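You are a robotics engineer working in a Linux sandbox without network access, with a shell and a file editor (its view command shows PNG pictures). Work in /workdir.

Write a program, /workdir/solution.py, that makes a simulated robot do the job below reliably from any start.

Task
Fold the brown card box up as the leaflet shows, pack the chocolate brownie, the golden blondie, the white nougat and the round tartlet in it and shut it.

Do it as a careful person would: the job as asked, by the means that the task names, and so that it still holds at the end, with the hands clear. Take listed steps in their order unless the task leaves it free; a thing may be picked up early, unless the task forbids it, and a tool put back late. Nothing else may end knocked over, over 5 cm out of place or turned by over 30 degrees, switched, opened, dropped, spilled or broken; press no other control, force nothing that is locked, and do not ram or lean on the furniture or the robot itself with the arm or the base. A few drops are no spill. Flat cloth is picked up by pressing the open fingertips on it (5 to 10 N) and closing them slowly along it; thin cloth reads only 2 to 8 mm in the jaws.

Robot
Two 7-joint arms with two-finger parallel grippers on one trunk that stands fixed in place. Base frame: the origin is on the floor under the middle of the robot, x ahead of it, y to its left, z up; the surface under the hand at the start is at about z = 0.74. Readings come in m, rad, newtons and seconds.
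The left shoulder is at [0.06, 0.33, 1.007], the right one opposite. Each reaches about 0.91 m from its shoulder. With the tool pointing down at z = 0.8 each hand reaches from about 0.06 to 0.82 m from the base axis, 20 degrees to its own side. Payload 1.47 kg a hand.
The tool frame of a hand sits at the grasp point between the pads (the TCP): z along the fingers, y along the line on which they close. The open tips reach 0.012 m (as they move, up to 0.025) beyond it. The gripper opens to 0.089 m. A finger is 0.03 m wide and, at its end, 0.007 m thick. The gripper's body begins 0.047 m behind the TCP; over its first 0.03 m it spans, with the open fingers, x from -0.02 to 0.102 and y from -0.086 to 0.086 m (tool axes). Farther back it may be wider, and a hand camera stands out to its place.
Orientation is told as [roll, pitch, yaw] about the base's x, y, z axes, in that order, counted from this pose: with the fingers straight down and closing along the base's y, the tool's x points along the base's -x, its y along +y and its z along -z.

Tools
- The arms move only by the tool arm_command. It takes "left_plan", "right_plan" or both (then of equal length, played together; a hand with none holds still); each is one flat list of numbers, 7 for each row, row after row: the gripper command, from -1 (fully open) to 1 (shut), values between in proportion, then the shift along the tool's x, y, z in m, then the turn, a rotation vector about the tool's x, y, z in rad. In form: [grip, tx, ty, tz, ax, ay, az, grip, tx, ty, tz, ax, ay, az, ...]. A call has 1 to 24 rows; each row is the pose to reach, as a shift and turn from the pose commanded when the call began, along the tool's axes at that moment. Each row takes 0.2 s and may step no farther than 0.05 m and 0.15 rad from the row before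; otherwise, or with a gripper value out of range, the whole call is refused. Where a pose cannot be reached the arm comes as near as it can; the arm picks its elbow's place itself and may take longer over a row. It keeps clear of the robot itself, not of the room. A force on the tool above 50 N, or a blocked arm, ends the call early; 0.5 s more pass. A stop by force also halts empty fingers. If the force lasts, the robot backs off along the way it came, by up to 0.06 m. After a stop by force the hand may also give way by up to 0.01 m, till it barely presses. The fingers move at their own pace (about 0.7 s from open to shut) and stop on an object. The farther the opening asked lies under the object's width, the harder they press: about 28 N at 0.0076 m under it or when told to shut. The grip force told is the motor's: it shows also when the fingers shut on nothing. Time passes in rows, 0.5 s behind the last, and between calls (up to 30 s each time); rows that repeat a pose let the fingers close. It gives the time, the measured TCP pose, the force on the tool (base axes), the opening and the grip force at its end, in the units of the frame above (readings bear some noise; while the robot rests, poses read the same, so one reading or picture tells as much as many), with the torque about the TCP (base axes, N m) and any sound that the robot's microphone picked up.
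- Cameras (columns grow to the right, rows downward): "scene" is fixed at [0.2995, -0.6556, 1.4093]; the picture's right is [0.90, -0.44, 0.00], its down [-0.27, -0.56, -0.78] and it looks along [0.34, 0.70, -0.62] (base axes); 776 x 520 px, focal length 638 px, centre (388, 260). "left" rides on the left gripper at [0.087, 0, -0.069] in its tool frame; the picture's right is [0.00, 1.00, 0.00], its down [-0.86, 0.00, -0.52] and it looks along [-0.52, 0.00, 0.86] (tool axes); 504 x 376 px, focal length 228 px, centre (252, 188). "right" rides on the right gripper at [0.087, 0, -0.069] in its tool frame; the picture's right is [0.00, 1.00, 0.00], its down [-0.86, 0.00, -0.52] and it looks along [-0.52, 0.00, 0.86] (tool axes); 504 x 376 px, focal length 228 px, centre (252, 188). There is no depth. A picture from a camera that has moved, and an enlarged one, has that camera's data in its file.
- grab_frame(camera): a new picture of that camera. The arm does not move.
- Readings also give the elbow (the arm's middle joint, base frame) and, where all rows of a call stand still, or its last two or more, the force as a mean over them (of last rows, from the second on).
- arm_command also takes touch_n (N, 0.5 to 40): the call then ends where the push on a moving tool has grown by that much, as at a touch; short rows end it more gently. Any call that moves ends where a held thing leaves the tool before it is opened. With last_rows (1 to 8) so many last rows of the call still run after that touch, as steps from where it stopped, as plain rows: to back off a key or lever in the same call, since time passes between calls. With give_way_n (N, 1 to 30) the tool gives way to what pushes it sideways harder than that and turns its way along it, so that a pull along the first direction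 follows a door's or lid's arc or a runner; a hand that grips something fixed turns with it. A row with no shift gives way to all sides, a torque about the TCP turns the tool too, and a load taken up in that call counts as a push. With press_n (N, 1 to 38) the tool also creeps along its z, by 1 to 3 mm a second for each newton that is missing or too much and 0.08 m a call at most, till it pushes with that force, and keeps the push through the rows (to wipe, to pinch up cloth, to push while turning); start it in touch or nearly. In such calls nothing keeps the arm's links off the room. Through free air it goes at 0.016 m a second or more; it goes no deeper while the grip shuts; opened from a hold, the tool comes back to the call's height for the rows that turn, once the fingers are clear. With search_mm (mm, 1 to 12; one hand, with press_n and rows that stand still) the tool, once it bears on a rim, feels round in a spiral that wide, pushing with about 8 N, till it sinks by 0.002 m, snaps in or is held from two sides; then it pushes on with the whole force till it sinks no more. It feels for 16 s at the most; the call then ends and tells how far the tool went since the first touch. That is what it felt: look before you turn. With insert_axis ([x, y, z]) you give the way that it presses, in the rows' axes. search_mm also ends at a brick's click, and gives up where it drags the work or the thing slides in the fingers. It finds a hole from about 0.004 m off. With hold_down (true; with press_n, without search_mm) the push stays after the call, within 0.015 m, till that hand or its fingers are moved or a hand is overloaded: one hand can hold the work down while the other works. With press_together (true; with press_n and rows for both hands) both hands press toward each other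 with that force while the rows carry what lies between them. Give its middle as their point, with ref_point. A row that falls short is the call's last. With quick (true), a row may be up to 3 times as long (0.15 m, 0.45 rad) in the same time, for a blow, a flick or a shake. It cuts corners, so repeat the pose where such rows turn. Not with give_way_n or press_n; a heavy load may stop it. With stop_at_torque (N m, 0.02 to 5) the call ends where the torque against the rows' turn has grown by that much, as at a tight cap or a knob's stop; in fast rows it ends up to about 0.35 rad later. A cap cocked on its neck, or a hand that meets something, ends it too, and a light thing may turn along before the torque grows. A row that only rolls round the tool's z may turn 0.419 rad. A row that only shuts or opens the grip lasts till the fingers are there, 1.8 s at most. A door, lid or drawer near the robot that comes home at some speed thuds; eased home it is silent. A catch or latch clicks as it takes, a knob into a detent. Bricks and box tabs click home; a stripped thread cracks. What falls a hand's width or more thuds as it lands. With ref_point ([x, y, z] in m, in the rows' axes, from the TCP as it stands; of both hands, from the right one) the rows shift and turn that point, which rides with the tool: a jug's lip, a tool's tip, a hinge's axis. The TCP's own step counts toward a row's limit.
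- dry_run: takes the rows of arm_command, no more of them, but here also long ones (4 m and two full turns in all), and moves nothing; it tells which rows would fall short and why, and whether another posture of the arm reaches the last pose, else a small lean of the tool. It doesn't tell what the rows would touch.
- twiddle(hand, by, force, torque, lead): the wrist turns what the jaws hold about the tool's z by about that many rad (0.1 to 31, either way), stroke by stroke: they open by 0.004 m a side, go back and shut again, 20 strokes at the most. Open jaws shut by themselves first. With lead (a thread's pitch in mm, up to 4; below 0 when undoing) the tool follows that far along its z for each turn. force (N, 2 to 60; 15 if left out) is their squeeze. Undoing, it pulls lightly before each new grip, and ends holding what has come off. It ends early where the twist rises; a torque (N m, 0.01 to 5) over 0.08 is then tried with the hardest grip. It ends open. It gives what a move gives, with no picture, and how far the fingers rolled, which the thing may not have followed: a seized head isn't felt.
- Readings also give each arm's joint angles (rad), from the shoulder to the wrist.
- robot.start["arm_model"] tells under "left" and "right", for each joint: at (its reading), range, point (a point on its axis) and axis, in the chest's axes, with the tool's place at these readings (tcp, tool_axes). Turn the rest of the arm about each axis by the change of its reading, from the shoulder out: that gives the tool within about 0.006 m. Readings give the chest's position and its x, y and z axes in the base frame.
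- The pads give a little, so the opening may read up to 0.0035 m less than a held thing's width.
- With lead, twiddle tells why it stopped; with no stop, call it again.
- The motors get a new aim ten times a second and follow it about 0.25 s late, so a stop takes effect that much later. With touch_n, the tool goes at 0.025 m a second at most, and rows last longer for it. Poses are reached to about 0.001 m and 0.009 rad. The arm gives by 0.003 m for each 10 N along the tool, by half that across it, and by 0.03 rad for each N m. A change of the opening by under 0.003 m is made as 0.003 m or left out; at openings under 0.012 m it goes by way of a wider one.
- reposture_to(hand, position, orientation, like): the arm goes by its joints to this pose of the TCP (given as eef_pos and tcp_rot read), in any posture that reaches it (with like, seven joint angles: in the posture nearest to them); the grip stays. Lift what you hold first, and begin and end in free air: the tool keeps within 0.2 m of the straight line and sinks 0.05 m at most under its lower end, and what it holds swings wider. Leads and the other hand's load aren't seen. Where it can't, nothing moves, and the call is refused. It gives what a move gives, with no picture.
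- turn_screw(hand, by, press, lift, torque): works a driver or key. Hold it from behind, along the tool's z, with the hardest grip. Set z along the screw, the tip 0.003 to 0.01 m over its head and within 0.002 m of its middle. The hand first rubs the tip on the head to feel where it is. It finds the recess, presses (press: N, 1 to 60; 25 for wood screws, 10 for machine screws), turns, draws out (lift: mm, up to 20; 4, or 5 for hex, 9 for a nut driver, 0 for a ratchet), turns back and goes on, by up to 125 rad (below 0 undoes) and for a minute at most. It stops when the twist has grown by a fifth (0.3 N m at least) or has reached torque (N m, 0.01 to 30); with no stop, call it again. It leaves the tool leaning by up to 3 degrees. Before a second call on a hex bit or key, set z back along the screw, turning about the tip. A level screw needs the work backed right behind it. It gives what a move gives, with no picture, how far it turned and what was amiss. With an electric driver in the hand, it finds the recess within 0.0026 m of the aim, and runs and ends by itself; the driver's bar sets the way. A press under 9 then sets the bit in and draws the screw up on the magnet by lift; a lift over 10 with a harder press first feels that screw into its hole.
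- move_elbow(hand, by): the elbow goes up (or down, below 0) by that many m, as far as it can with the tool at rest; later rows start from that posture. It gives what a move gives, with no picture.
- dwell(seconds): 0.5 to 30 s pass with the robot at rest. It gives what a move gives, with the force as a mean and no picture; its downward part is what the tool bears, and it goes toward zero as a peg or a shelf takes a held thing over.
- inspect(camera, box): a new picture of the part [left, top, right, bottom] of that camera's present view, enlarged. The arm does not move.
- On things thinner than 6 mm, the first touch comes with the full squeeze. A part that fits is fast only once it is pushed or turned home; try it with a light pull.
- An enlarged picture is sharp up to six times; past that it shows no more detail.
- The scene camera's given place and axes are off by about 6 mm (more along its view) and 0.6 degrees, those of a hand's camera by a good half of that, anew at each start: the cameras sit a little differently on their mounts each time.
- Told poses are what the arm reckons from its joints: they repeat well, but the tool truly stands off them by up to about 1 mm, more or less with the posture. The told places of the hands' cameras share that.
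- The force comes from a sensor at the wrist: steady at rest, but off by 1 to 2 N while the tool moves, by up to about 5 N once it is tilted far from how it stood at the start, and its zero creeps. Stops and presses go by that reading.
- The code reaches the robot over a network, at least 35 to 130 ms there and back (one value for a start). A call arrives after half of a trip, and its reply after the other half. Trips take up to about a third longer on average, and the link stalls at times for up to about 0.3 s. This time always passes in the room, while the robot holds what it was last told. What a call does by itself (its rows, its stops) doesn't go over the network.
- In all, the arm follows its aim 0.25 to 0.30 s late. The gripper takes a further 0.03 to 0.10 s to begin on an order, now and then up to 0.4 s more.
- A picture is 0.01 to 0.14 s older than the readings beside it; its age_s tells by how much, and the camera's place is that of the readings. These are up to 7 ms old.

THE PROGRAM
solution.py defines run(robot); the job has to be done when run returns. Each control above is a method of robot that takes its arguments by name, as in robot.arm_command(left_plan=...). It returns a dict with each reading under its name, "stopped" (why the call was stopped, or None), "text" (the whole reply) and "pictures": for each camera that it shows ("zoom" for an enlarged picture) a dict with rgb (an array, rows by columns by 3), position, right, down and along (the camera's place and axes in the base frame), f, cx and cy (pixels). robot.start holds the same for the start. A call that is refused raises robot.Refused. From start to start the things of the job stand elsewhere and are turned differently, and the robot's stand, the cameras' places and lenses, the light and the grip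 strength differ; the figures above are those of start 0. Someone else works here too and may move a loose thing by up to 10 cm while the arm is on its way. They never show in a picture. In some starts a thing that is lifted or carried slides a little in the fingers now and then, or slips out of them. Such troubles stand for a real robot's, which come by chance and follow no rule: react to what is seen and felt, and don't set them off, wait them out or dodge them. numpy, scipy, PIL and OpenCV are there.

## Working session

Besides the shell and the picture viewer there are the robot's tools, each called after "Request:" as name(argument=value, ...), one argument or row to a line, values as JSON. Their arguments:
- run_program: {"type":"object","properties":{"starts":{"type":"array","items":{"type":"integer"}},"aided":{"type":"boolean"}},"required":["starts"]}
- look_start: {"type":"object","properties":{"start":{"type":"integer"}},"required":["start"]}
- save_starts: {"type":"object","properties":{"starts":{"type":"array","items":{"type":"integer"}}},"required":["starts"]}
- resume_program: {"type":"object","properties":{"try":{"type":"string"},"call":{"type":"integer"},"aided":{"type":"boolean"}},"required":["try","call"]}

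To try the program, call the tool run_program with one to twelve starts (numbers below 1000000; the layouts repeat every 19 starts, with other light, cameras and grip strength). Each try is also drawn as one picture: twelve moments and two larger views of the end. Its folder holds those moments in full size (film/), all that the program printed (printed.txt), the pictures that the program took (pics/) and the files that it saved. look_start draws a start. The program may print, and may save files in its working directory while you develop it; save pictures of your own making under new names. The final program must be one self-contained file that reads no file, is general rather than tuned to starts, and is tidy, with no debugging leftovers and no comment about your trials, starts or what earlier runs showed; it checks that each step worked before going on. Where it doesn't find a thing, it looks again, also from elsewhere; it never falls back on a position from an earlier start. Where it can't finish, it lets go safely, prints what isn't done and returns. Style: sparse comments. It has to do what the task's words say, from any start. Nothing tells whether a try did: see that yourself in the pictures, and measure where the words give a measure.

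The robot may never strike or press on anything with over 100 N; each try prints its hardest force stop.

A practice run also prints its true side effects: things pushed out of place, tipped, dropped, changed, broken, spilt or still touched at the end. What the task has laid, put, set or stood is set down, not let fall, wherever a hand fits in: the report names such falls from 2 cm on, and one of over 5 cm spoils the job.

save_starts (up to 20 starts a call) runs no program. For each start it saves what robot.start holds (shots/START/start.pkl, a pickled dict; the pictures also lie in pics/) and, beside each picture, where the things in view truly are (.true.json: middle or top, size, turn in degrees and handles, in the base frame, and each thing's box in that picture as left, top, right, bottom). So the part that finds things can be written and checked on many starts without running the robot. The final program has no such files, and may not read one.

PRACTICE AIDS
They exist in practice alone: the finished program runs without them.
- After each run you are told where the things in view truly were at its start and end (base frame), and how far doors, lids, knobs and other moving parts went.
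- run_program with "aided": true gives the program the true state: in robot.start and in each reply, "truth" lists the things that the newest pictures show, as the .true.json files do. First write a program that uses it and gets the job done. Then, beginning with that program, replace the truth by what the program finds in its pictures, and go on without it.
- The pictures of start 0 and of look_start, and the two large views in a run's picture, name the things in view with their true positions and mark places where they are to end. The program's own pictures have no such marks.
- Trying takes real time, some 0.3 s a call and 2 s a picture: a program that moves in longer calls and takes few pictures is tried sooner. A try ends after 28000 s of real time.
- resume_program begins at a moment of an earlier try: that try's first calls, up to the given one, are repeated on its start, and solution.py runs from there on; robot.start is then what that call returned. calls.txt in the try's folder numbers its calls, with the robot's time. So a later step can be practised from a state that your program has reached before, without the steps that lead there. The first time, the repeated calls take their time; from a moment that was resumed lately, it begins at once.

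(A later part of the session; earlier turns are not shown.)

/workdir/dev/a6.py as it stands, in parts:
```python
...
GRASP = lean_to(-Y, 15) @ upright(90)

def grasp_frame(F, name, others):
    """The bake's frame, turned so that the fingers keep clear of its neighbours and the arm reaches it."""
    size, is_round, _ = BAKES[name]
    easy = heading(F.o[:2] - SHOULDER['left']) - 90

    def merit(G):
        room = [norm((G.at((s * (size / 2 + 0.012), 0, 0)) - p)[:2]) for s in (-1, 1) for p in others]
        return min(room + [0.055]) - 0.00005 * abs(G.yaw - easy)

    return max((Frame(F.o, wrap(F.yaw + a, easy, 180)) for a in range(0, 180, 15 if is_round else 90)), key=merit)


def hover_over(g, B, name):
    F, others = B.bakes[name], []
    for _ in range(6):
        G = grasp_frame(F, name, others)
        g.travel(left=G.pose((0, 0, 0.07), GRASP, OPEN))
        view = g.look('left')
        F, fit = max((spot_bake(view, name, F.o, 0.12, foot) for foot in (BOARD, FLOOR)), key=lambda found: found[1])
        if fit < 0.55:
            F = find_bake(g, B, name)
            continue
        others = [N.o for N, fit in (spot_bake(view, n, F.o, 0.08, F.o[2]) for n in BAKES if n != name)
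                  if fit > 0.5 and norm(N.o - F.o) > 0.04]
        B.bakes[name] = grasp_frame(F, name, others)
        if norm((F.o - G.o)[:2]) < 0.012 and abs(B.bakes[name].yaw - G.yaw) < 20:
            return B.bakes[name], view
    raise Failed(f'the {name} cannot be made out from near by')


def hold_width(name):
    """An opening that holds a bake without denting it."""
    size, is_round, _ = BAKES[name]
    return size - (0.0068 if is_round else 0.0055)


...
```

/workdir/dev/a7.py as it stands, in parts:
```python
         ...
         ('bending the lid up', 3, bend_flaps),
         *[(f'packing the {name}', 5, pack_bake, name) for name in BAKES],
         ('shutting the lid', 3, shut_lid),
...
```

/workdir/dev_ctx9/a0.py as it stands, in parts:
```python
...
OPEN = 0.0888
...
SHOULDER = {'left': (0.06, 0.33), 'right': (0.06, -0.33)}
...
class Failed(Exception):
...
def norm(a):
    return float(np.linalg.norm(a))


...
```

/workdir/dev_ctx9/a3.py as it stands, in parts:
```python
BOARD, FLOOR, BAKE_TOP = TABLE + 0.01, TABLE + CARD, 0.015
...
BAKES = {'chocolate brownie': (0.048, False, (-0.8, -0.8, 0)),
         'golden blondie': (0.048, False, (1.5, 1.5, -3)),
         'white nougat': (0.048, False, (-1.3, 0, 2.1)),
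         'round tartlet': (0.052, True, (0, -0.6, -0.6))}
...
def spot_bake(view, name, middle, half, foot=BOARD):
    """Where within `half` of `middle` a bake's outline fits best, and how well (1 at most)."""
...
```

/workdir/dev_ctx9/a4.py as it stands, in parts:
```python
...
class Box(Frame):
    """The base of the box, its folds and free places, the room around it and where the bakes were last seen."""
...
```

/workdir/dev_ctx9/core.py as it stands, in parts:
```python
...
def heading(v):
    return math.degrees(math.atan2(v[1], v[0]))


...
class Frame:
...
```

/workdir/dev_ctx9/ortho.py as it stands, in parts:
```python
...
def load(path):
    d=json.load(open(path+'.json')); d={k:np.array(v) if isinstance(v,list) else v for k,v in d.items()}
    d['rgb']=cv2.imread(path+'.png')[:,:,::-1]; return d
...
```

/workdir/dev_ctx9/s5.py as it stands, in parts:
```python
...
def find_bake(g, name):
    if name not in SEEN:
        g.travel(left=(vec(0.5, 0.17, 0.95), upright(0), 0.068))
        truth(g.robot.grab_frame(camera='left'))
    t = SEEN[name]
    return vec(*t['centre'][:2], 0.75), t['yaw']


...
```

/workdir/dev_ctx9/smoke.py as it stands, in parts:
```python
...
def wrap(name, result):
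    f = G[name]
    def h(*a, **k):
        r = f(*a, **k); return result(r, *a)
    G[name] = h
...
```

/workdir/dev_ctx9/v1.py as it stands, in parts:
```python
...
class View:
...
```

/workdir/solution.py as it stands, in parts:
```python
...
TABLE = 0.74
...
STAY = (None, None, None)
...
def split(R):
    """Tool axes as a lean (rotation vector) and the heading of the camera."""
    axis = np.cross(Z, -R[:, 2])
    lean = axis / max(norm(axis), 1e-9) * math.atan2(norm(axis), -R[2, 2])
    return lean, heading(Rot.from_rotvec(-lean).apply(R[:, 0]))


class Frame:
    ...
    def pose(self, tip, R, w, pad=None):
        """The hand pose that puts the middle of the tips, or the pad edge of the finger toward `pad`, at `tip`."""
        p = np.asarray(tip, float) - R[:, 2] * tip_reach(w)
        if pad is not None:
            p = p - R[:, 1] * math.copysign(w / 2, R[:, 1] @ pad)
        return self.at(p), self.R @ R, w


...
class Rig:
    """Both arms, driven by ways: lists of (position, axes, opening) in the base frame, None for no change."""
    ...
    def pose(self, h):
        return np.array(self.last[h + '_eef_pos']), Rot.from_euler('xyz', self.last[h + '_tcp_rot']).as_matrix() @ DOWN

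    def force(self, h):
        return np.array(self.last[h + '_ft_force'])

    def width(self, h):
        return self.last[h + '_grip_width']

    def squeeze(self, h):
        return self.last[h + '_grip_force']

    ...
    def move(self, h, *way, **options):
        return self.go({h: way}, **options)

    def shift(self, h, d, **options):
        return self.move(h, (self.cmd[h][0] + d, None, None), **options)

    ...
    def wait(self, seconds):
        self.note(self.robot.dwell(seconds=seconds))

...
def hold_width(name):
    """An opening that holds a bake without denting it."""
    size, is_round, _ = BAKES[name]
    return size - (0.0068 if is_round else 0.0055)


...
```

View /workdir/view/o.png

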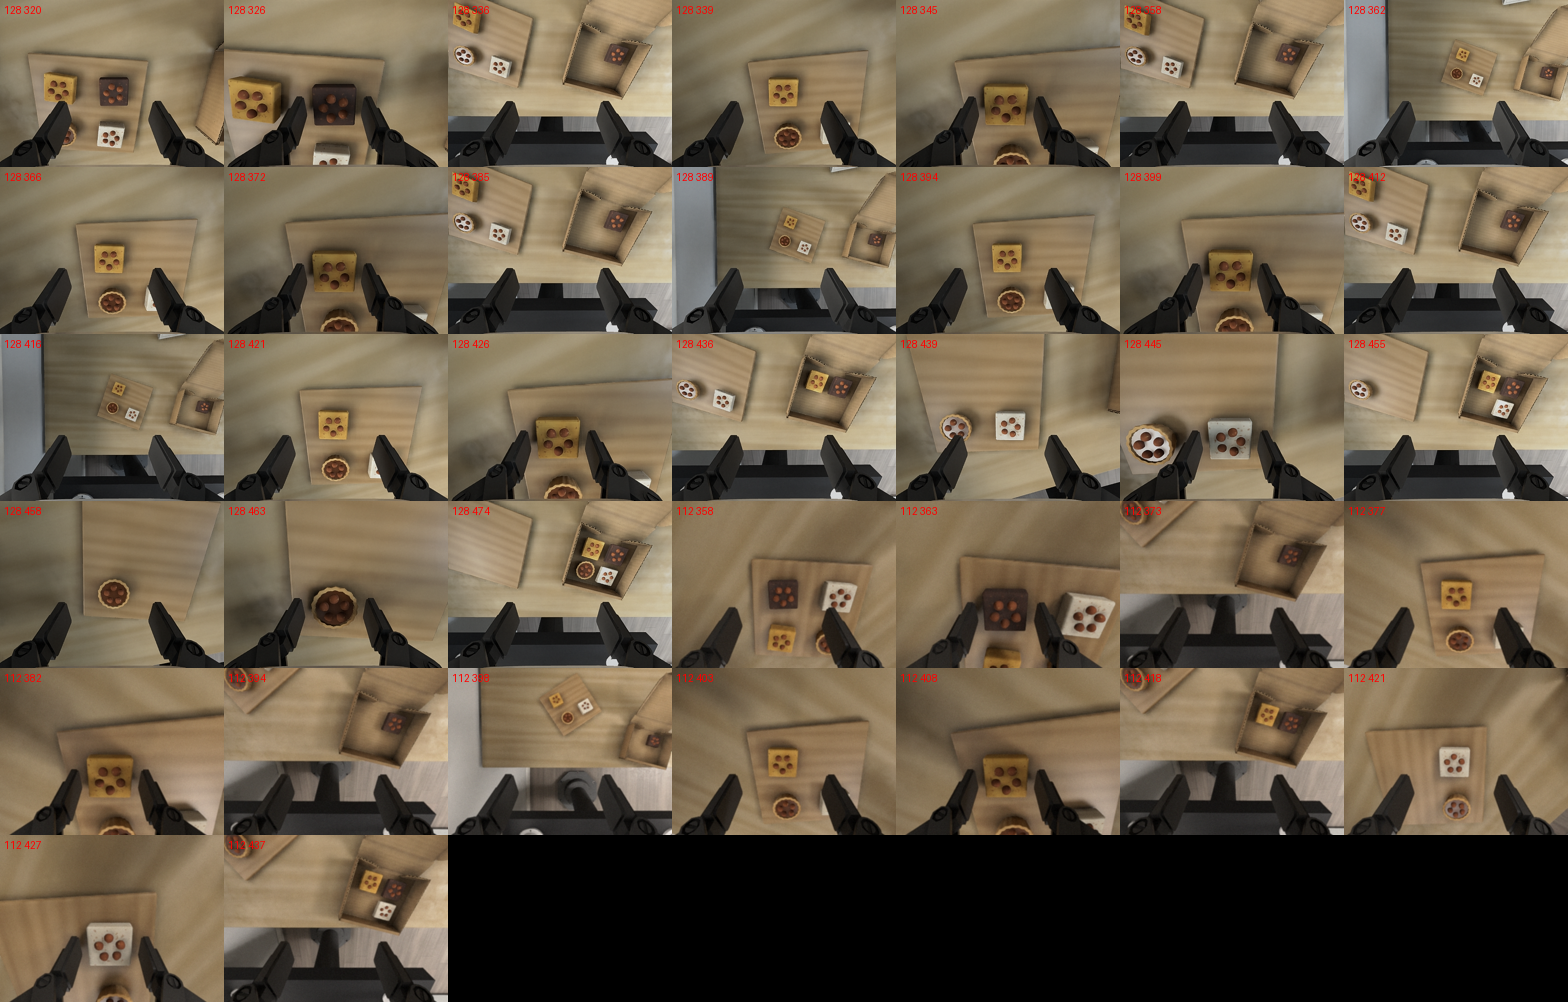

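View /workdir/view/o2.png

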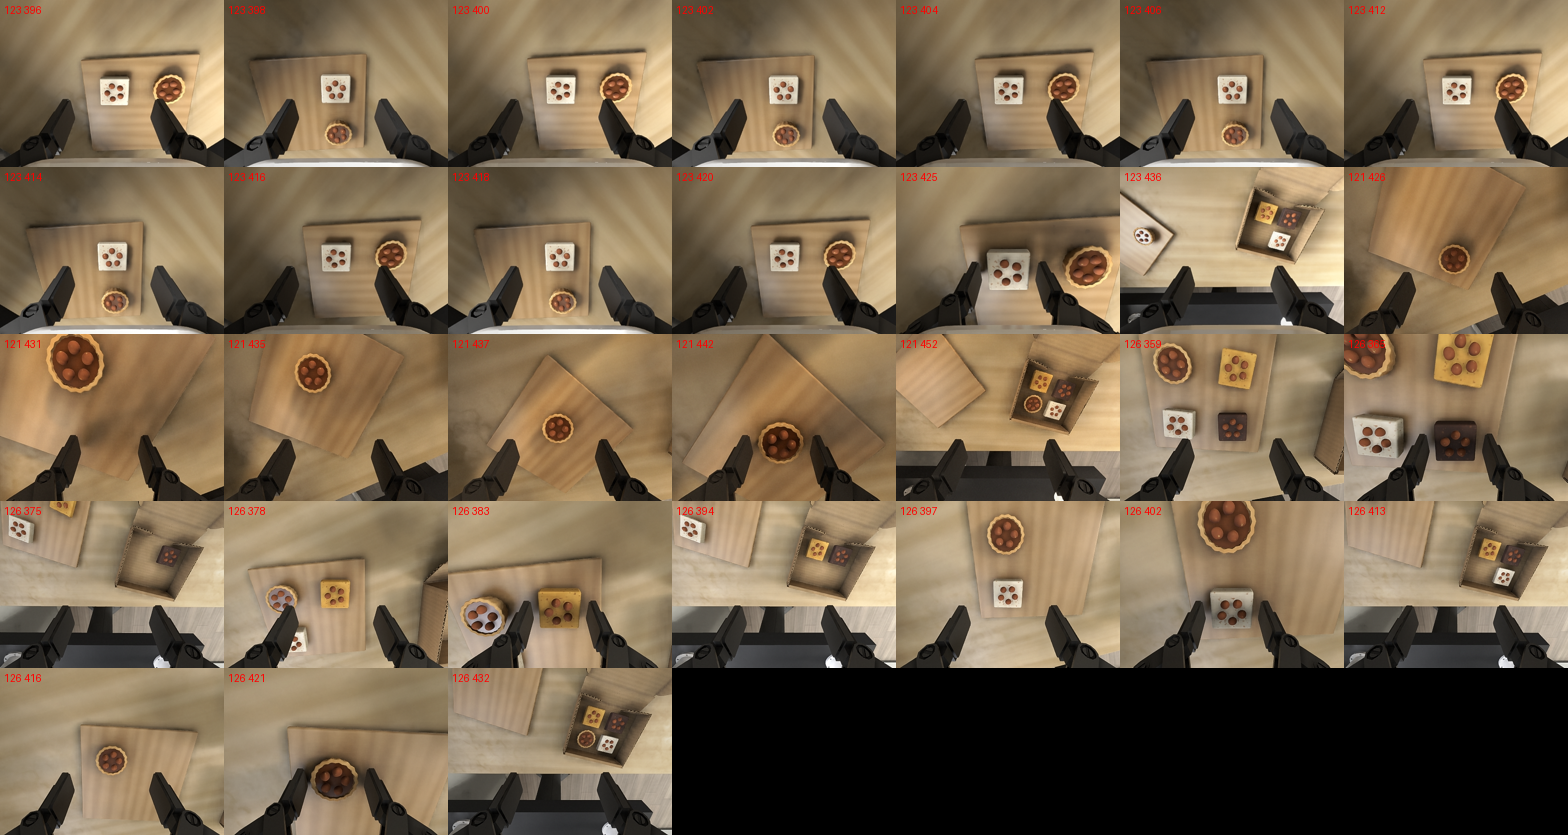

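```bash
cd /workdir; cp solution.py dev/final_candidate_2.py; python - <<'E'
for d,a,b in (('077_start128',280,420),('076_start112',320,400)):
    L=[l.split() for l in open(f'/workdir/runs/{d}/calls.txt')]
    print(d,' '.join(f'{l[0]}:{l[1]}{l[3][0]}' for l in L[a:b]),'\n')
E
cat dev/b.sh; cat dev/dbg.py | head -120
```

```text
077_start128 281:530.0a 282:530.1g 283:531.1a 284:532.5a 285:535.1a 286:537.9a 287:539.4a 288:541.0a 289:542.4a 290:544.0a 291:544.9r 292:545.0g 293:545.1i 294:548.9a 295:549.0g 296:551.0a 297:553.0a 298:554.9a 299:555.7a 300:555.8g 301:557.0a 302:557.9a 303:559.6a 304:560.7d 305:561.8d 306:562.9d 307:564.0d 308:565.4a 309:567.0a 310:568.2a 311:570.6a 312:571.5r 313:571.6g 314:571.7i 315:575.6a 316:576.5r 317:576.6g 318:579.5a 319:581.5a 320:584.3a 321:584.4g 322:586.6a 323:588.6a 324:590.8a 325:591.6a 326:591.7g 327:592.7a 328:594.6a 329:595.8a 330:596.8d 331:597.9d 332:599.0d 333:600.1d 334:601.5a 335:603.1a 336:604.3a 337:606.3a 338:607.7r 339:607.8g 340:607.9i 341:611.6a 342:612.5r 343:612.6g 344:615.5a 345:617.5a 346:620.5a 347:620.6g 348:622.6a 349:624.6a 350:626.8a 351:627.6a 352:627.7g 353:629.7a 354:630.8d 355:632.2a 356:633.3d 357:634.4d 358:635.5d 359:636.6d 360:638.0a 361:639.6a 362:640.8a 363:643.0a 364:644.3r 365:644.4g 366:644.5i 367:648.4a 368:649.3r 369:649.4g 370:652.4a 371:654.4a 372:657.2a 373:657.3g 374:659.3a 375:661.3a 376:663.6a 377:664.4a 378:664.5g 379:665.7a 380:667.1a 381:669.9a 382:672.7a 383:674.1a 384:675.8a 385:677.2a 386:678.6a 387:680.2r 388:680.3g 389:680.4i 390:683.8a 391:683.9g 392:686.0a 393:688.0a 394:689.8a 395:690.6a 396:690.7g 397:691.9a 398:693.4a 399:696.1a 400:698.9a 401:700.4a 402:702.0a 403:703.4a 404:705.0a 405:706.0r 406:706.1g 407:706.2i 408:710.0a 409:710.0g 410:711.9a 411:713.9a 412:715.8a 413:716.6a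 414:716.7g 415:718.0a 416:719.4a 417:722.2a 418:725.0a 419:726.4a 420:728.0a 

076_start112 321:587.6a 322:589.1a 323:590.9a 324:592.3a 325:593.9a 326:595.1r 327:595.2g 328:595.3i 329:599.1a 330:599.1g 331:601.1a 332:603.1a 333:605.3a 334:606.1a 335:606.2g 336:608.0a 337:609.4a 338:610.5d 339:611.6d 340:612.6d 341:613.7d 342:615.1a 343:616.8a 344:618.0a 345:620.6a 346:621.4r 347:621.5g 348:621.6i 349:624.9a 350:625.9r 351:625.9g 352:628.5a 353:630.5a 354:633.7a 355:633.8g 356:635.7a 357:637.7a 358:639.7a 359:640.6a 360:640.6g 361:641.9a 362:643.3a 363:646.5a 364:649.4a 365:650.8a 366:652.6a 367:654.0a 368:655.4a 369:656.4r 370:656.5g 371:656.6i 372:660.0a 373:660.0g 374:662.0a 375:664.0a 376:666.2a 377:667.2a 378:667.2g 379:668.5a 380:669.9a 381:673.3a 382:676.1a 383:677.5a 384:679.2a 385:680.6a 386:682.2a 387:683.3r 388:683.4g 389:683.5i 390:687.0a 391:687.0g 392:688.9a 393:690.9a 394:693.2a 395:694.0a 396:694.1g 397:695.3a 398:696.7a 399:699.6a 400:702.4a 

#!/bin/bash
# b.sh [LAST] [run_dir step]...  -> debug build; with run_dir+step prints the call to resume from
cd /workdir; cat dev/a[0-7].py dev/dbg.py > solution.py; echo "LAST = ${1:-99}" >> solution.py; shift
while [ -n "$1" ]; do l=$(grep "^STATE {\"i\": $2," runs/$1/trace.txt | cut -c7-); echo "RESUME.append(json.loads(r'''$l'''))" >> solution.py; echo "$l" | cut -c1-50; shift 2; done
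python3 -m py_compile solution.py


import pickle, inspect, json
np.set_printoptions(precision=4, suppress=True, linewidth=200)
SEEN, ANG, SHOTS, DBG = {}, {}, [], dict(n=0, step=0, B=None)
try: TRACE = open('trace.txt', 'w', buffering=1)
except OSError: TRACE = open('/dev/null', 'w')
NAMES = {'front': 'front wall', 'rim': 'wall top', 'inner': 'inner wall', 'back': 'back wall', 'lid': 'lid', 'tuck': 'lid flap'}
for s_, n_ in ((-1, 'left'), (1, 'right')):
    NAMES.update({('side', s_): n_ + ' side', ('wing', s_): n_ + ' lid wing', ('ear', s_, -1): n_ + ' front ear', ('ear', s_, 1): n_ + ' back ear'})
def truth(r):
    T = {t['name'].replace('brown card box ', ''): t for t in r.get('truth', [])}
    SEEN.update(T); return T
def true_frame(T):
    b = T.get('brown card box')
    if not b: return None
    pts = [((0, 0), b['centre'][:2])] + [(p, T[k]['pivot'][:2]) for k, p in (('front wall', (0, -HALF_Y)), ('back wall', (0, HALF_Y)), ('left side', (-HALF_X, 0)), ('right side', (HALF_X, 0))) if k in T and 'pivot' in T[k]]
    f = lambda x: np.r_[np.concatenate([Frame((*x[:2], 0), x[2]).at((*p, 0))[:2] - q for p, q in pts]), (x[2] - b['yaw']) * 0.001]
    x = least_squares(f, [*b['centre'][:2], b['yaw']]).x
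    return Frame((*x[:2], TABLE), wrap(x[2], -100))
def where():
    st = [f for f in inspect.stack(0) if f.function not in ('where', 'note', 'call', 'go', 'move', 'shift', 'travel', 'look', 'wait', '<lambda>', '<genexpr>', '<listcomp>', 'run', 'look_kept', 'picture', 'locate', 'settle', 'reposture', 'rise') and f.filename.endswith('solution.py')]
    return '<'.join(f'{f.function}:{f.lineno}' for f in st[:2])
def changes(T, every=False):
    out = []
    for k, v in sorted(T.items()):
        if 'now' in v and abs(v['now'] - (0 if every else ANG.get(k, 0))) > 1.5:
            out.append(f"{''.join(w[0] for w in k.split()) if ' ' in k else k}={v['now']:.0f}")
            if not every: ANG[k] = v['now']
        elif not every and (k in BAKES or k == 'brown card box') and 'centre' in v:
            now = np.r_[v['centre'], v['yaw'] * 0.001, v['tilt'] * 0.001]
            if k in ANG and np.abs(now - ANG[k]).max() > 0.0015: out.append(f"{k.split()[-1]}{v['centre']}{v['yaw']:.0f}/{v['tilt']}".replace(' ', ''))
            if k not in ANG or np.abs(now - ANG[k]).max() > 0.0015: ANG[k] = now
    return ' '.join(out)
class Spy:
    def __init__(s, robot): s.r = robot; s.start = robot.start; s.Refused = robot.Refused; truth(robot.start)
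    def __getattr__(s, name):
        def call(**k):
            r = getattr(s.r, name)(**k); DBG['n'] += 1; T = truth(r); DBG['reply'] = r
            if name not in ('grab_frame', 'inspect'):
                R = DBG['B'].R if DBG['B'] else np.eye(3); t = f"{DBG['n']} {where()} {changes(T)}"
                for h in HANDS:
                    F = np.array(r[h + '_ft_force']) @ R; q = np.array(r[h + '_joint angles'])
                    if np.abs(F).max() > 1.5 or r[h + '_grip_force'] > 0.7: t += f" |{h[0]}{np.round(F).astype(int).tolist()} w{r[h + '_grip_width']*1000:.1f} g{r[h + '_grip_force']:.1f}".replace(', ', ',')
                    if min((q - (-3.05, -2.02, -3.05, -0.05, -3.05, -1.66, -3.05)).min(), ((3.05, 2.06, 3.05, 3.16, 3.05, 3.1, 3.05) - q).min()) < 0.06: t += f" LIM{h[0]}{np.round(q, 1).tolist()}".replace(', ', ',')
                odd = [l[:150] for l in r['text'].split(chr(10)) if any(w in l for w in ('short', 'reach', 'heard'))] + [(r['stopped'] or '')[:90]] * bool(r['stopped'])
                print(t, *(['!!'] + odd) * bool(odd), file=TRACE)
            return r
        return call
_init = Rig.__init__
Rig.__init__ = lambda g, robot: _init(g, Spy(robot))
def look_kept(g, h, box):
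    r = g.robot.inspect(camera=h, box=box) if box else g.robot.grab_frame(camera=h); B = DBG['B']; pic = r['pictures']['zoom' if box else h]
    SHOTS.append(dict(tag=f"{DBG['step']} {where()}", hand=h, zoom=bool(box), pic={k: (np.array(v) if k == 'rgb' else v) for k, v in pic.items()}, truth=r.get('truth', []), w=g.width(h), mount=g.mount[h],
                      B=(B.o, B.yaw, dict(B.folds)), seen=dict(SEEN), hands={k: (*g.pose(k), g.width(k)) for k in HANDS}, n=DBG['n']))
    return pic
Rig.picture = look_kept
def now_true(n):
    T = {t['name'].replace('brown card box ', ''): t for s in SHOTS[-n:] for t in s['truth']}
    return T, true_frame(T)
_locate = locate
def locate(views, B):
    F, fit = _locate(views, B); T, G = now_true(len(views))
    if G:
        print('   locate', where(), 'off %.1f' % (apart(F, B) * 1000), 'err', np.round(G.local(F.o)[:2] * 1000, 1), round(F.yaw - G.yaw, 1), 'f%.2f' % fit, file=TRACE)
        if apart(F, G) > 0.005 or fit < 0.4: print('   WRONG locate', round(apart(F, G) * 1000), round(fit, 2), file=TRACE)
    return F, fit
_gauge = gauge
def gauge(views, B, name, *a):
    angle = _gauge(views, B, name, *a); true = SEEN[NAMES[name]]['now']
    print('   gauge', NAMES[name], angle, 'true %.0f' % true, file=TRACE)
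    if abs(angle - true) > (4 if name == 'lid' else 6): print('   WRONG gauge', NAMES[name], angle, round(true), file=TRACE)
    return angle
_landed = landed
def landed(*a):
    at = _landed(*a); name = list(BAKES)[DBG['step'] - 8]; true = DBG['B'].local(SEEN[name]['centre'])
    print('   landed', at if at is None else np.round(at * 1000), 'true', np.round(true * 1000), file=TRACE)
    if CHEAT and (at is None) != (np.abs(true[:2]).max() > 0.07): print('   CHEAT landed', file=TRACE); return true if at is None else None
    return at
_unmoved = unmoved
def unmoved(a, b, F):
    ok = _unmoved(a, b, F); name = list(BAKES)[DBG['step'] - 8]; off = norm((np.array(SEEN[name]['centre']) - F.o)[:2])
    print('   bottom', ok, 'true %.1f' % (off * 1000), file=TRACE)
    if ok != (off < 0.007): print('   WRONG bottom', ok, round(off * 1000), file=TRACE)
    return ok
def verdict(ok):
    if not ok: print('FAIL check', file=TRACE)
    return ok
CHEAT = False
def mark(g, B, i, title):
    DBG.update(step=i, B=B); b = SEEN.get('brown card box', {})
    print(f"== {i} {title} call {DBG['n']} t={g.last['clock']:.0f}", changes(SEEN, True), b.get('centre'), b.get('yaw'), file=TRACE)
    print('JOINTS', *[np.round(g.last[h + '_joint angles'], 1).tolist() for h in HANDS], file=TRACE)
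    state = dict(i=i, n=DBG['n'], clock=g.last['clock'], B=[*B.o, B.yaw], folds=repr(B.folds), room=[B.edge, B.far, B.side], mount={h: list(m) for h, m in g.mount.items()}, w={h: g.cmd[h][2] for h in HANDS}, bakes={n: [*F.o, F.yaw] for n, F in B.bakes.items()})
    print('STATE', json.dumps(state, default=float), file=TRACE)
    pickle.dump(SHOTS, open('shots.pkl', 'wb'))
    if i == 99: print('t=%.0f' % g.last['clock'], changes(SEEN, True), *[np.round(B.local(SEEN[n]['centre']) * 1000).astype(int).tolist() for n in BAKES if n in SEEN])
def begin(g, B):
    DBG['B'] = B
    if not RESUME: return 0
    S = min(RESUME, key=lambda S: np.abs(np.array(S['key']) - np.r_[g.pose('left')[0], g.pose('right')[0]]).sum() if 'key' in S else abs(S['clock'] - g.last['clock']))
    B.put(S['B'][:3], S['B'][3]); B.folds = eval(S['folds']); B.edge, B.far, B.side = S['room']; g.mount = {h: np.array(m) for h, m in S['mount'].items()}; DBG['n'] = S['n']
    for h in HANDS: g.cmd[h][2] = S['w'][h]
    B.bakes = {n: Frame(v[:3], v[3]) for n, v in S['bakes'].items()}
    if S['i'] == 6:
        g.cmd['left'] = list(Crease(g, B, 'left', vec(-0.035, -HALF_Y, 0), -Y, 0.0965, 180).pad(-0.034, 0.053, 25, 0.025))
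        B.o = B.at(OFFSET)
    B.free = list(PLACES[max(0, S['i'] - 8):])
    if 8 <= S['i'] <= 11: B.floor = floor_view(g.look('left'), B)
    return S['i']
def run(robot):
    g, B = Rig(robot), Box(); global RNG
    RNG = np.random.default_rng(int(np.array(robot.start['pictures']['left']['rgb']).sum()) if 'left' in robot.start.get('pictures', {}) else 0)
    def logged(step):
        def f(*a):
            try: return verdict(step(*a))
            except Exception as e: print('FAIL', e, file=TRACE); raise
        return f
    for i, (title, tries, step, *args) in list(enumerate(STEPS))[begin(g, B):]:
        mark(g, B, i, title)
```

```bash
cd /workdir; cat dev/a[0-7].py > solution.py; cat >> solution.py <<'E'


def run(robot):
    g = Rig(robot)
    name = 'golden blondie'
    def say(tag):
        T = {t['name']: t for t in g.last.get('truth', [])}.get(name, {})
        print(tag, 't%.1f' % g.last['clock'], 'w%.1f' % (g.width('left') * 1000), 'g%.2f' % g.squeeze('left'), 'z%.1f' % ((g.pose('left')[0][2] - TABLE) * 1000), np.round(g.force('left'), 1), T.get('centre'), T.get('size'), g.last['stopped'])
    say('start')
    w = hold_width(name)
    for k in range(6):
        g.move('left', (None, None, w)); say('closed')
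        g.wait(0.5); say('waited')
        g.shift('left', Z * 0.008, step=0.012); say('lifted')
        g.wait(0.5); say('waited')
        g.shift('left', -Z * 0.008, step=0.004); say('down')
        g.move('left', (None, None, 0.066), STAY); say('open')
        print()
E
```

```text
(no output)
```

Request:
resume_program(
  try="077_start128",
  call=300,
  aided=true,
)

```text
start 128: the program ran to its end; ended at 594 s after 36 calls; force stops 0; side effects: none; picture: runs/078_start128/film.png
truly, at the start (base frame, m): brown card box middle [0.544, -0.246, 0.741], turned -114.0 degrees; chocolate brownie middle [0.568, 0.078, 0.76], turned 75.0 degrees; brown card box inside top [0.546, -0.247, 0.743], turned -114.0 degrees; golden blondie middle [0.597, 0.164, 0.76], turned 65.0 degrees; white nougat middle [0.483, 0.107, 0.76], turned 68.0 degrees; round tartlet middle [0.511, 0.193, 0.76], turned 71.0 degrees; square board middle [0.54, 0.136, 0.745], turned 71.0 degrees; brown card box wall top middle [0.43, -0.196, 0.741], turned to -0.0 degrees (shut 90.0, open 0.0); brown card box inner wall middle [0.407, -0.185, 0.741], turned to 0.0 degrees (shut 90.0, open 0.0); brown card box front wall middle [0.454, -0.206, 0.741], turned to -0.0 degrees (shut 90.0, open 0.0); brown card box right front ear middle [0.407, -0.305, 0.741], turned to -0.0 degrees (shut 90.0, open 0.0); brown card box left front ear middle [0.496, -0.106, 0.741], turned to -0.0 degrees (shut 90.0, open 0.0); brown card box right side middle [0.5, -0.346, 0.741], turned to 0.0 degrees (shut 90.0, open 0.0); brown card box left side middle [0.589, -0.147, 0.741], turned to 0.0 degrees (shut 90.0, open 0.0); brown card box back wall middle [0.635, -0.287, 0.741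], turned to -0.0 degrees (shut 90.0, open 0.0); brown card box right back ear middle [0.59, -0.386, 0.741], turned to 0.0 degrees (shut 90.0, open 0.0)
truly, at the end (base frame, m): brown card box middle [0.493, -0.17, 0.741], turned -105.0 degrees; chocolate brownie middle [0.516, -0.211, 0.753], turned 75.0 degrees; brown card box inside top [0.495, -0.17, 0.743], turned -105.0 degrees; golden blondie middle [0.598, 0.164, 0.76], turned 66.0 degrees; white nougat middle [0.483, 0.107, 0.76], turned 68.0 degrees; round tartlet middle [0.511, 0.193, 0.76], turned 71.0 degrees; square board middle [0.54, 0.136, 0.745], turned 71.0 degrees; brown card box left side middle [0.516, -0.086, 0.764], turned to 89.7 degrees (shut 90.0, open 0.0); brown card box left back ear middle [0.578, -0.129, 0.764], turned to 94.9 degrees (shut 90.0, open 0.0); brown card box left lid wing middle [0.673, -0.122, 0.827], turned to 54.1 degrees (shut 90.0, open 0.0); brown card box right lid wing middle [0.625, -0.3, 0.827], turned to 53.9 degrees (shut 90.0, open 0.0); brown card box right side middle [0.471, -0.254, 0.764], turned to 89.7 degrees (shut 90.0, open 0.0); brown card box right back ear middle [0.546, -0.247, 0.764], turned to 94.4 degrees (shut 90.0, open 0.0); brown card box inner wall middle [0.426, -0.152, 0.764], turned to 89.9 degrees (shut 90.0, open 0.0); brown card box wall top middle [0.422, -0.151, 0.787], turned to 89.2 degrees (shut 90.0, open 0.0); brown card box front wall middle [0.419, -0.15, 0.764], turned to 89.3 degrees (shut 90.0, open 0.0)
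truly, parts that move: brown card box wall top turns from 90 (shut) to 0 (open) degrees: -0 at the start, -0 to 93.6 on the way, 89.2 at the end; brown card box inner wall turns from 90 (shut) to 0 (open) degrees: 0 at the start, 0 to 124.8 on the way, 89.9 at the end; brown card box front wall turns from 90 (shut) to 0 (open) degrees: -0 at the start, -0.1 to 91.3 on the way, 89.3 at the end; brown card box right front ear turns from 90 (shut) to 0 (open) degrees: -0 at the start, -13.8 to 148.8 on the way, 89.6 at the end; brown card box left front ear turns from 90 (shut) to 0 (open) degrees: -0 at the start, -8.7 to 148.7 on the way, 89.6 at the end; brown card box right side turns from 90 (shut) to 0 (open) degrees: 0 at the start, 0 to 141 on the way, 89.7 at the end; brown card box left side turns from 90 (shut) to 0 (open) degrees: 0 at the start, 0 to 138.6 on the way, 89.7 at the end; brown card box back wall turns from 90 (shut) to 0 (open) degrees: -0 at the start, -2.1 to 47.8 on the way, 38.9 at the end
0.164, 0.768] [0.048, 0.048, 0.02] None
down t567.7 w43.7 g2.10 z39.6 [0.1 0.7 0.7] [0.598, 0.164, 0.76] [0.048, 0.048, 0.02] None
open t569.0 w66.4 g0.00 z39.2 [-0.2  0.8  0.1] [0.598, 0.164, 0.76] [0.048, 0.048, 0.02] None

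closed t570.0 w44.1 g3.00 z39.5 [-0.1  0.6  0.8] [0.598, 0.164, 0.76] [0.048, 0.048, 0.02] None
waited t571.0 w43.7 g2.40 z39.6 [0.  0.5 1.1] [0.598, 0.164, 0.76] [0.048, 0.048, 0.02] None
lifted t571.9 w43.7 g2.60 z47.0 [0.1 1.  0. ] [0.597, 0.164, 0.767] [0.048, 0.048, 0.02] None
waited t572.9 w43.7 g2.10 z47.6 [-0.1  0.6 -0.2] [0.598, 0.164, 0.768] [0.048, 0.048, 0.02] None
down t574.0 w43.7 g2.40 z39.6 [-0.2  0.5  0.3] [0.598, 0.164, 0.76] [0.048, 0.048, 0.02] None
open t575.4 w66.4 g0.10 z39.7 [-0.4  0.5  0. ] [0.598, 0.164, 0.76] [0.048, 0.048, 0.02] None

closed t576.4 w44.1 g3.00 z40.0 [-0.3  0.6  0.8] [0.598, 0.164, 0.76] [0.048, 0.048, 0.02] None
waited t577.5 w43.7 g2.50 z40.1 [0.  0.4 1.1] [0.598, 0.164, 0.76] [0.048, 0.048, 0.02] None
lifted t578.3 w43.7 g2.00 z46.9 [-0.1  0.8 -0.5] [0.598, 0.164, 0.767] [0.048, 0.048, 0.02] None
waited t579.4 w43.7 g2.30 z47.4 [ 0.   0.5 -0.3] [0.598, 0.163, 0.768] [0.048, 0.048, 0.02] None
down t580.4 w43.7 g2.00 z39.9 [0.1 0.5 1.2] [0.598, 0.163, 0.76] [0.048, 0.048, 0.02] None
open t581.6 w65.5 g0.10 z39.6 [0.1 0.5 0.1] [0.598, 0.163, 0.76] [0.048, 0.048, 0.02] None

closed t582.8 w44.1 g2.60 z39.9 [0.2 0.5 1. ] [0.598, 0.163, 0.76] [0.048, 0.048, 0.02] None
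waited t583.9 w44.1 g2.20 z39.9 [0.4 0.6 1.1] [0.598, 0.163, 0.76] [0.048, 0.048, 0.02] None
lifted t584.7 w44.1 g1.90 z46.7 [-0.3  0.7 -0.3] [0.598, 0.163, 0.767] [0.048, 0.048, 0.02] None
waited t585.8 w44.1 g2.60 z46.9 [-0.3  0.7 -0.3] [0.599, 0.163, 0.767] [0.048, 0.048, 0.02] None
down t586.8 w43.7 g2.50 z39.7 [0.  0.5 0.4] [0.599, 0.164, 0.76] [0.048, 0.048, 0.02] None
open t588.0 w65.5 g0.10 z38.8 [-0.1  0.8  0.2] [0.599, 0.164, 0.76] [0.048, 0.048, 0.02] None

closed t589.0 w44.1 g2.60 z39.1 [-0.1  0.8  1. ] [0.599, 0.164, 0.76] [0.048, 0.048, 0.02] None
waited t590.1 w44.1 g2.30 z39.1 [0.  0.7 1.1] [0.599, 0.164, 0.76] [0.048, 0.048, 0.02] None
lifted t590.9 w44.1 g2.10 z46.5 [-0.2  0.8 -0.6] [0.598, 0.164, 0.767] [0.048, 0.048, 0.02] None
waited t592.0 w44.1 g1.80 z47.0 [-0.3  0.8 -0.6] [0.598, 0.164, 0.768] [0.048, 0.048, 0.02] None
down t593.0 w44.1 g2.30 z39.8 [-0.1  0.4 -0.2] [0.598, 0.164, 0.761] [0.048, 0.048, 0.02] None
open t594.4 w65.5 g0.20 z39.8 [-0.1  0.5  0.2] [0.598, 0.164, 0.76] [0.048, 0.048, 0.02] None
```

```bash
cd /workdir; cp solution.py dev/probe_grip.py; cp dev/final_candidate_2.py solution.py; cat dev/a[0-7].py | cmp - solution.py && echo "solution.py = candidate 2 again"; head -14 runs/078_start128/printed.txt; echo; grep -h "carry_bake" runs/071_start*/trace.txt | grep -o "w4[0-9.]* g[0-9.]*" | awk '{print substr($2,2)}' | sort -n | awk '{a[NR]=$1} END {print NR, a[1], a[int(NR*0.02)+1], a[int(NR*.1)], a[int(NR/2)], a[int(NR*.9)], a[NR]}'; grep -l "slipped\|dwell\|holds" runs/0[67]*/trace.txt | head -20
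```

```text
solution.py = candidate 2 again
start t555.8 w65.9 g0.10 z39.2 [-0.4  0.7 -0.1] [0.597, 0.164, 0.76] [0.048, 0.048, 0.02] None
closed t557.0 w42.8 g6.60 z39.7 [-0.3  0.8  0.3] [0.597, 0.163, 0.76] [0.048, 0.048, 0.02] None
waited t558.1 w44.1 g4.20 z39.7 [-0.1  0.6  0.3] [0.597, 0.164, 0.76] [0.048, 0.048, 0.02] None
lifted t558.9 w43.3 g3.10 z47.3 [-0.1  0.4 -0.3] [0.597, 0.164, 0.768] [0.048, 0.048, 0.02] None
waited t560.0 w43.3 g2.20 z47.3 [-0.2  0.5 -0.3] [0.597, 0.164, 0.768] [0.048, 0.048, 0.02] None
down t561.0 w43.3 g2.50 z39.9 [-0.6  0.6  1.6] [0.598, 0.164, 0.76] [0.048, 0.048, 0.02] None
open t562.2 w65.9 g0.10 z38.9 [0.1 0.4 0.2] [0.598, 0.164, 0.76] [0.048, 0.048, 0.02] None

closed t563.8 w43.7 g1.80 z39.4 [0.  0.5 0.5] [0.598, 0.164, 0.76] [0.048, 0.048, 0.02] None
waited t564.8 w43.7 g2.10 z39.4 [0.  0.5 0.6] [0.598, 0.164, 0.76] [0.048, 0.048, 0.02] None
lifted t565.6 w43.7 g3.20 z47.3 [-0.1  0.5 -0.2] [0.597, 0.164, 0.768] [0.048, 0.048, 0.02] None
waited t566.7 w43.7 g2.70 z47.4 [-0.1  0.6 -0.3] [0.597, 0.164, 0.768] [0.048, 0.048, 0.02] None
down t567.7 w43.7 g2.10 z39.6 [0.1 0.7 0.7] [0.598, 0.164, 0.76] [0.048, 0.048, 0.02] None
open t569.0 w66.4 g0.00 z39.2 [-0.2  0.8  0.1] [0.598, 0.164, 0.76] [0.048, 0.048, 0.02] None

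200 0.8 1.2 1.5 2.2 2.8 6.8
runs/060_start25/trace.txt
runs/060_start31/trace.txt
runs/062_start20/trace.txt
runs/062_start22/trace.txt
runs/062_start24/trace.txt
runs/062_start28/trace.txt
runs/062_start29/trace.txt
runs/062_start36/trace.txt
runs/071_start46/trace.txt
runs/071_start48/trace.txt
```

```bash
cd /workdir; python - <<'E'
p='dev/a6.py'; s=open(p).read()
def sub(a,b):
    global s
    assert s.count(a)==1,a
    s=s.replace(a,b)
sub('''def grasp_frame(F, name, others):
    """The bake's frame, turned so that the fingers keep clear of its neighbours and the arm reaches it."""
    size, is_round, _ = BAKES[name]
    easy = heading(F.o[:2] - SHOULDER['left']) - 90
''','''def grasp_frame(F, name, others=(), present=None):
    """The bake's frame, turned so that the fingers clear its neighbours and the arm reaches it; a close call goes to the present turn."""
    size, is_round, _ = BAKES[name]
    easy = heading(F.o[:2] - SHOULDER['left']) - 90
    if present is not None:
        easy += 0.25 * (present - easy)
''')
a=s.index('def hover_over'); b=s.index('def hold_width')
s=s[:a]+'''def hover_over(g, B, name):
    G, others = grasp_frame(B.bakes[name], name), {}
    for _ in range(6):
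        g.travel(left=G.pose((0, 0, 0.07), GRASP, OPEN))
        view = g.look('left')
        F, fit = max((spot_bake(view, name, G.o, 0.12, foot) for foot in (BOARD, FLOOR)), key=lambda found: found[1])
        if fit < 0.55:
            G, others = grasp_frame(find_bake(g, B, name), name), {}
            continue
        for other in BAKES.keys() - {name}:
            N, fit = spot_bake(view, other, F.o, 0.08, F.o[2])
            if fit > 0.5 and norm(N.o - F.o) > 0.04:
                others[other] = N.o
        was, G = G, grasp_frame(F, name, others.values(), G.yaw)
        B.bakes[name] = G
        if norm((G.o - was.o)[:2]) < 0.012 and abs(G.yaw - was.yaw) < 20:
            return G, view
    raise Failed(f'the {name} cannot be made out from near by')


'''+s[b:]
open(p,'w').write(s)
p='dev/a7.py'; s=open(p).read()
sub("(f'packing the {name}', 5,","(f'packing the {name}', 8,")
open(p,'w').write(s)
E
cat dev/a[0-7].py > dev/cand3.py; diff dev/final_candidate_2.py dev/cand3.py; cat runs/076_start123/pics/396_left.json | head -c 600; echo; cat > /tmp/t.py <<'E'
import sys,json,importlib
sys.path.insert(0,'/workdir/dev')
import numpy as np
from PIL import Image
def pic(n):
    b=f'/workdir/runs/076_start123/pics/{n}_left'
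    d=json.load(open(b+'.json')); d['rgb']=np.array(Image.open(b+'.png').convert('RGB')); return d
for mod in ('final_candidate_2','cand3'):
    S=importlib.import_module(mod); print(mod)
    name='white nougat'
    views=[S.View(pic(n),opening=S.OPEN) for n in (396,398,400,402,404,406)]
    class G:
        def travel(s,left): s.head=S.split(left[1])[1]; print('  hand heading %.0f'%s.head)
        def look(s,h):
            c=[v for v in views if abs(S.wrap(S.heading(-v.told[1][:,1])-s.head))<40]
            v=c[0]; views.remove(v); views.append(v)
            F,_=S.spot_bake(v,name,np.array([.508,.257,.75]),.12)
            print('   ',np.round(F.o,4),round(F.yaw),[(n[:5],np.round(N.o[:2],3).tolist(),round(float(f),2)) for n in S.BAKES if n!=name for N,f in [S.spot_bake(v,n,F.o,.08,F.o[2])] if f>.4])
            return v
    B=S.Box(); B.bakes[name]=S.Frame((.508,.257,.75),-136)
    try: print('  ->',S.hover_over(G(),B,name)[0].yaw)
    except S.Failed as e: print('  FAILED',e)
E
python /tmp/t.py
```

```text
1142,1143c1142,1143
< def grasp_frame(F, name, others):
<     """The bake's frame, turned so that the fingers keep clear of its neighbours and the arm reaches it."""
---
> def grasp_frame(F, name, others=(), present=None):
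>     """The bake's frame, turned so that the fingers clear its neighbours and the arm reaches it; a close call goes to the present turn."""
1145a1146,1147
>     if present is not None:
>         easy += 0.25 * (present - easy)
1155c1157
<     F, others = B.bakes[name], []
---
>     G, others = grasp_frame(B.bakes[name], name), {}
1157d1158
<         G = grasp_frame(F, name, others)
1160c1161
<         F, fit = max((spot_bake(view, name, F.o, 0.12, foot) for foot in (BOARD, FLOOR)), key=lambda found: found[1])
---
>         F, fit = max((spot_bake(view, name, G.o, 0.12, foot) for foot in (BOARD, FLOOR)), key=lambda found: found[1])
1162c1163
<             F = find_bake(g, B, name)
---
>             G, others = grasp_frame(find_bake(g, B, name), name), {}
1164,1168c1165,1172
<         others = [N.o for N, fit in (spot_bake(view, n, F.o, 0.08, F.o[2]) for n in BAKES if n != name)
<                   if fit > 0.5 and norm(N.o - F.o) > 0.04]
<         B.bakes[name] = grasp_frame(F, name, others)
<         if norm((F.o - G.o)[:2]) < 0.012 and abs(B.bakes[name].yaw - G.yaw) < 20:
<             return B.bakes[name], view
---
>         for other in BAKES.keys() - {name}:
>             N, fit = spot_bake(view, other, F.o, 0.08, F.o[2])
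>             if fit > 0.5 and norm(N.o - F.o) > 0.04:
>                 others[other] = N.o
>         was, G = G, grasp_frame(F, name, others.values(), G.yaw)
>         B.bakes[name] = G
>         if norm((G.o - was.o)[:2]) < 0.012 and abs(G.yaw - was.yaw) < 20:
>             return G, view
1356c1360
<          *[(f'packing the {name}', 5, pack_bake, name) for name in BAKES],
---
>          *[(f'packing the {name}', 8, pack_bake, name) for name in BAKES],
{"position": [0.5566, 0.2124, 0.921], "right": [-0.7168, -0.6973, -0.0023], "down": [-0.6699, 0.6878, 0.2795], "along": [-0.1933, 0.2018, -0.9602], "f": 228.1, "cx": 252.0, "cy": 188.0, "age_s": 0.035}
final_candidate_2
  hand heading -46
    [0.5113 0.2533 0.75  ] -46 [('choco', [0.515, 0.241], 0.41), ('round', [0.45, 0.189], 0.63)]
  hand heading 44
    [0.513 0.26  0.75 ] -46 [('round', [0.451, 0.194], 0.7)]
  hand heading -46
    [0.5117 0.253  0.75  ] 44 [('choco', [0.515, 0.241], 0.42), ('round', [0.45, 0.189], 0.63)]
  hand heading 44
    [0.513 0.26  0.75 ] 44 [('round', [0.451, 0.194], 0.66)]
  hand heading -46
    [0.5117 0.253  0.75  ] -46 [('choco', [0.516, 0.241], 0.42), ('round', [0.45, 0.189], 0.63)]
  hand heading 44
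    [0.513 0.26  0.75 ] 44 [('round', [0.451, 0.194], 0.66)]
  -> -45.999999999999986
cand3
  hand heading -46
    [0.5113 0.2533 0.75  ] -46 [('choco', [0.515, 0.241], 0.41), ('round', [0.45, 0.189], 0.63)]
  hand heading 44
    [0.513 0.26  0.75 ] -46 [('round', [0.451, 0.194], 0.7)]
  -> -46.0
```

```bash
cd /workdir; cat dev/a[0-7].py > solution.py; python -m py_compile solution.py && cmp solution.py dev/cand3.py && grep -c "truth\|pickle\|imwrite" solution.py
```

```text
0
```

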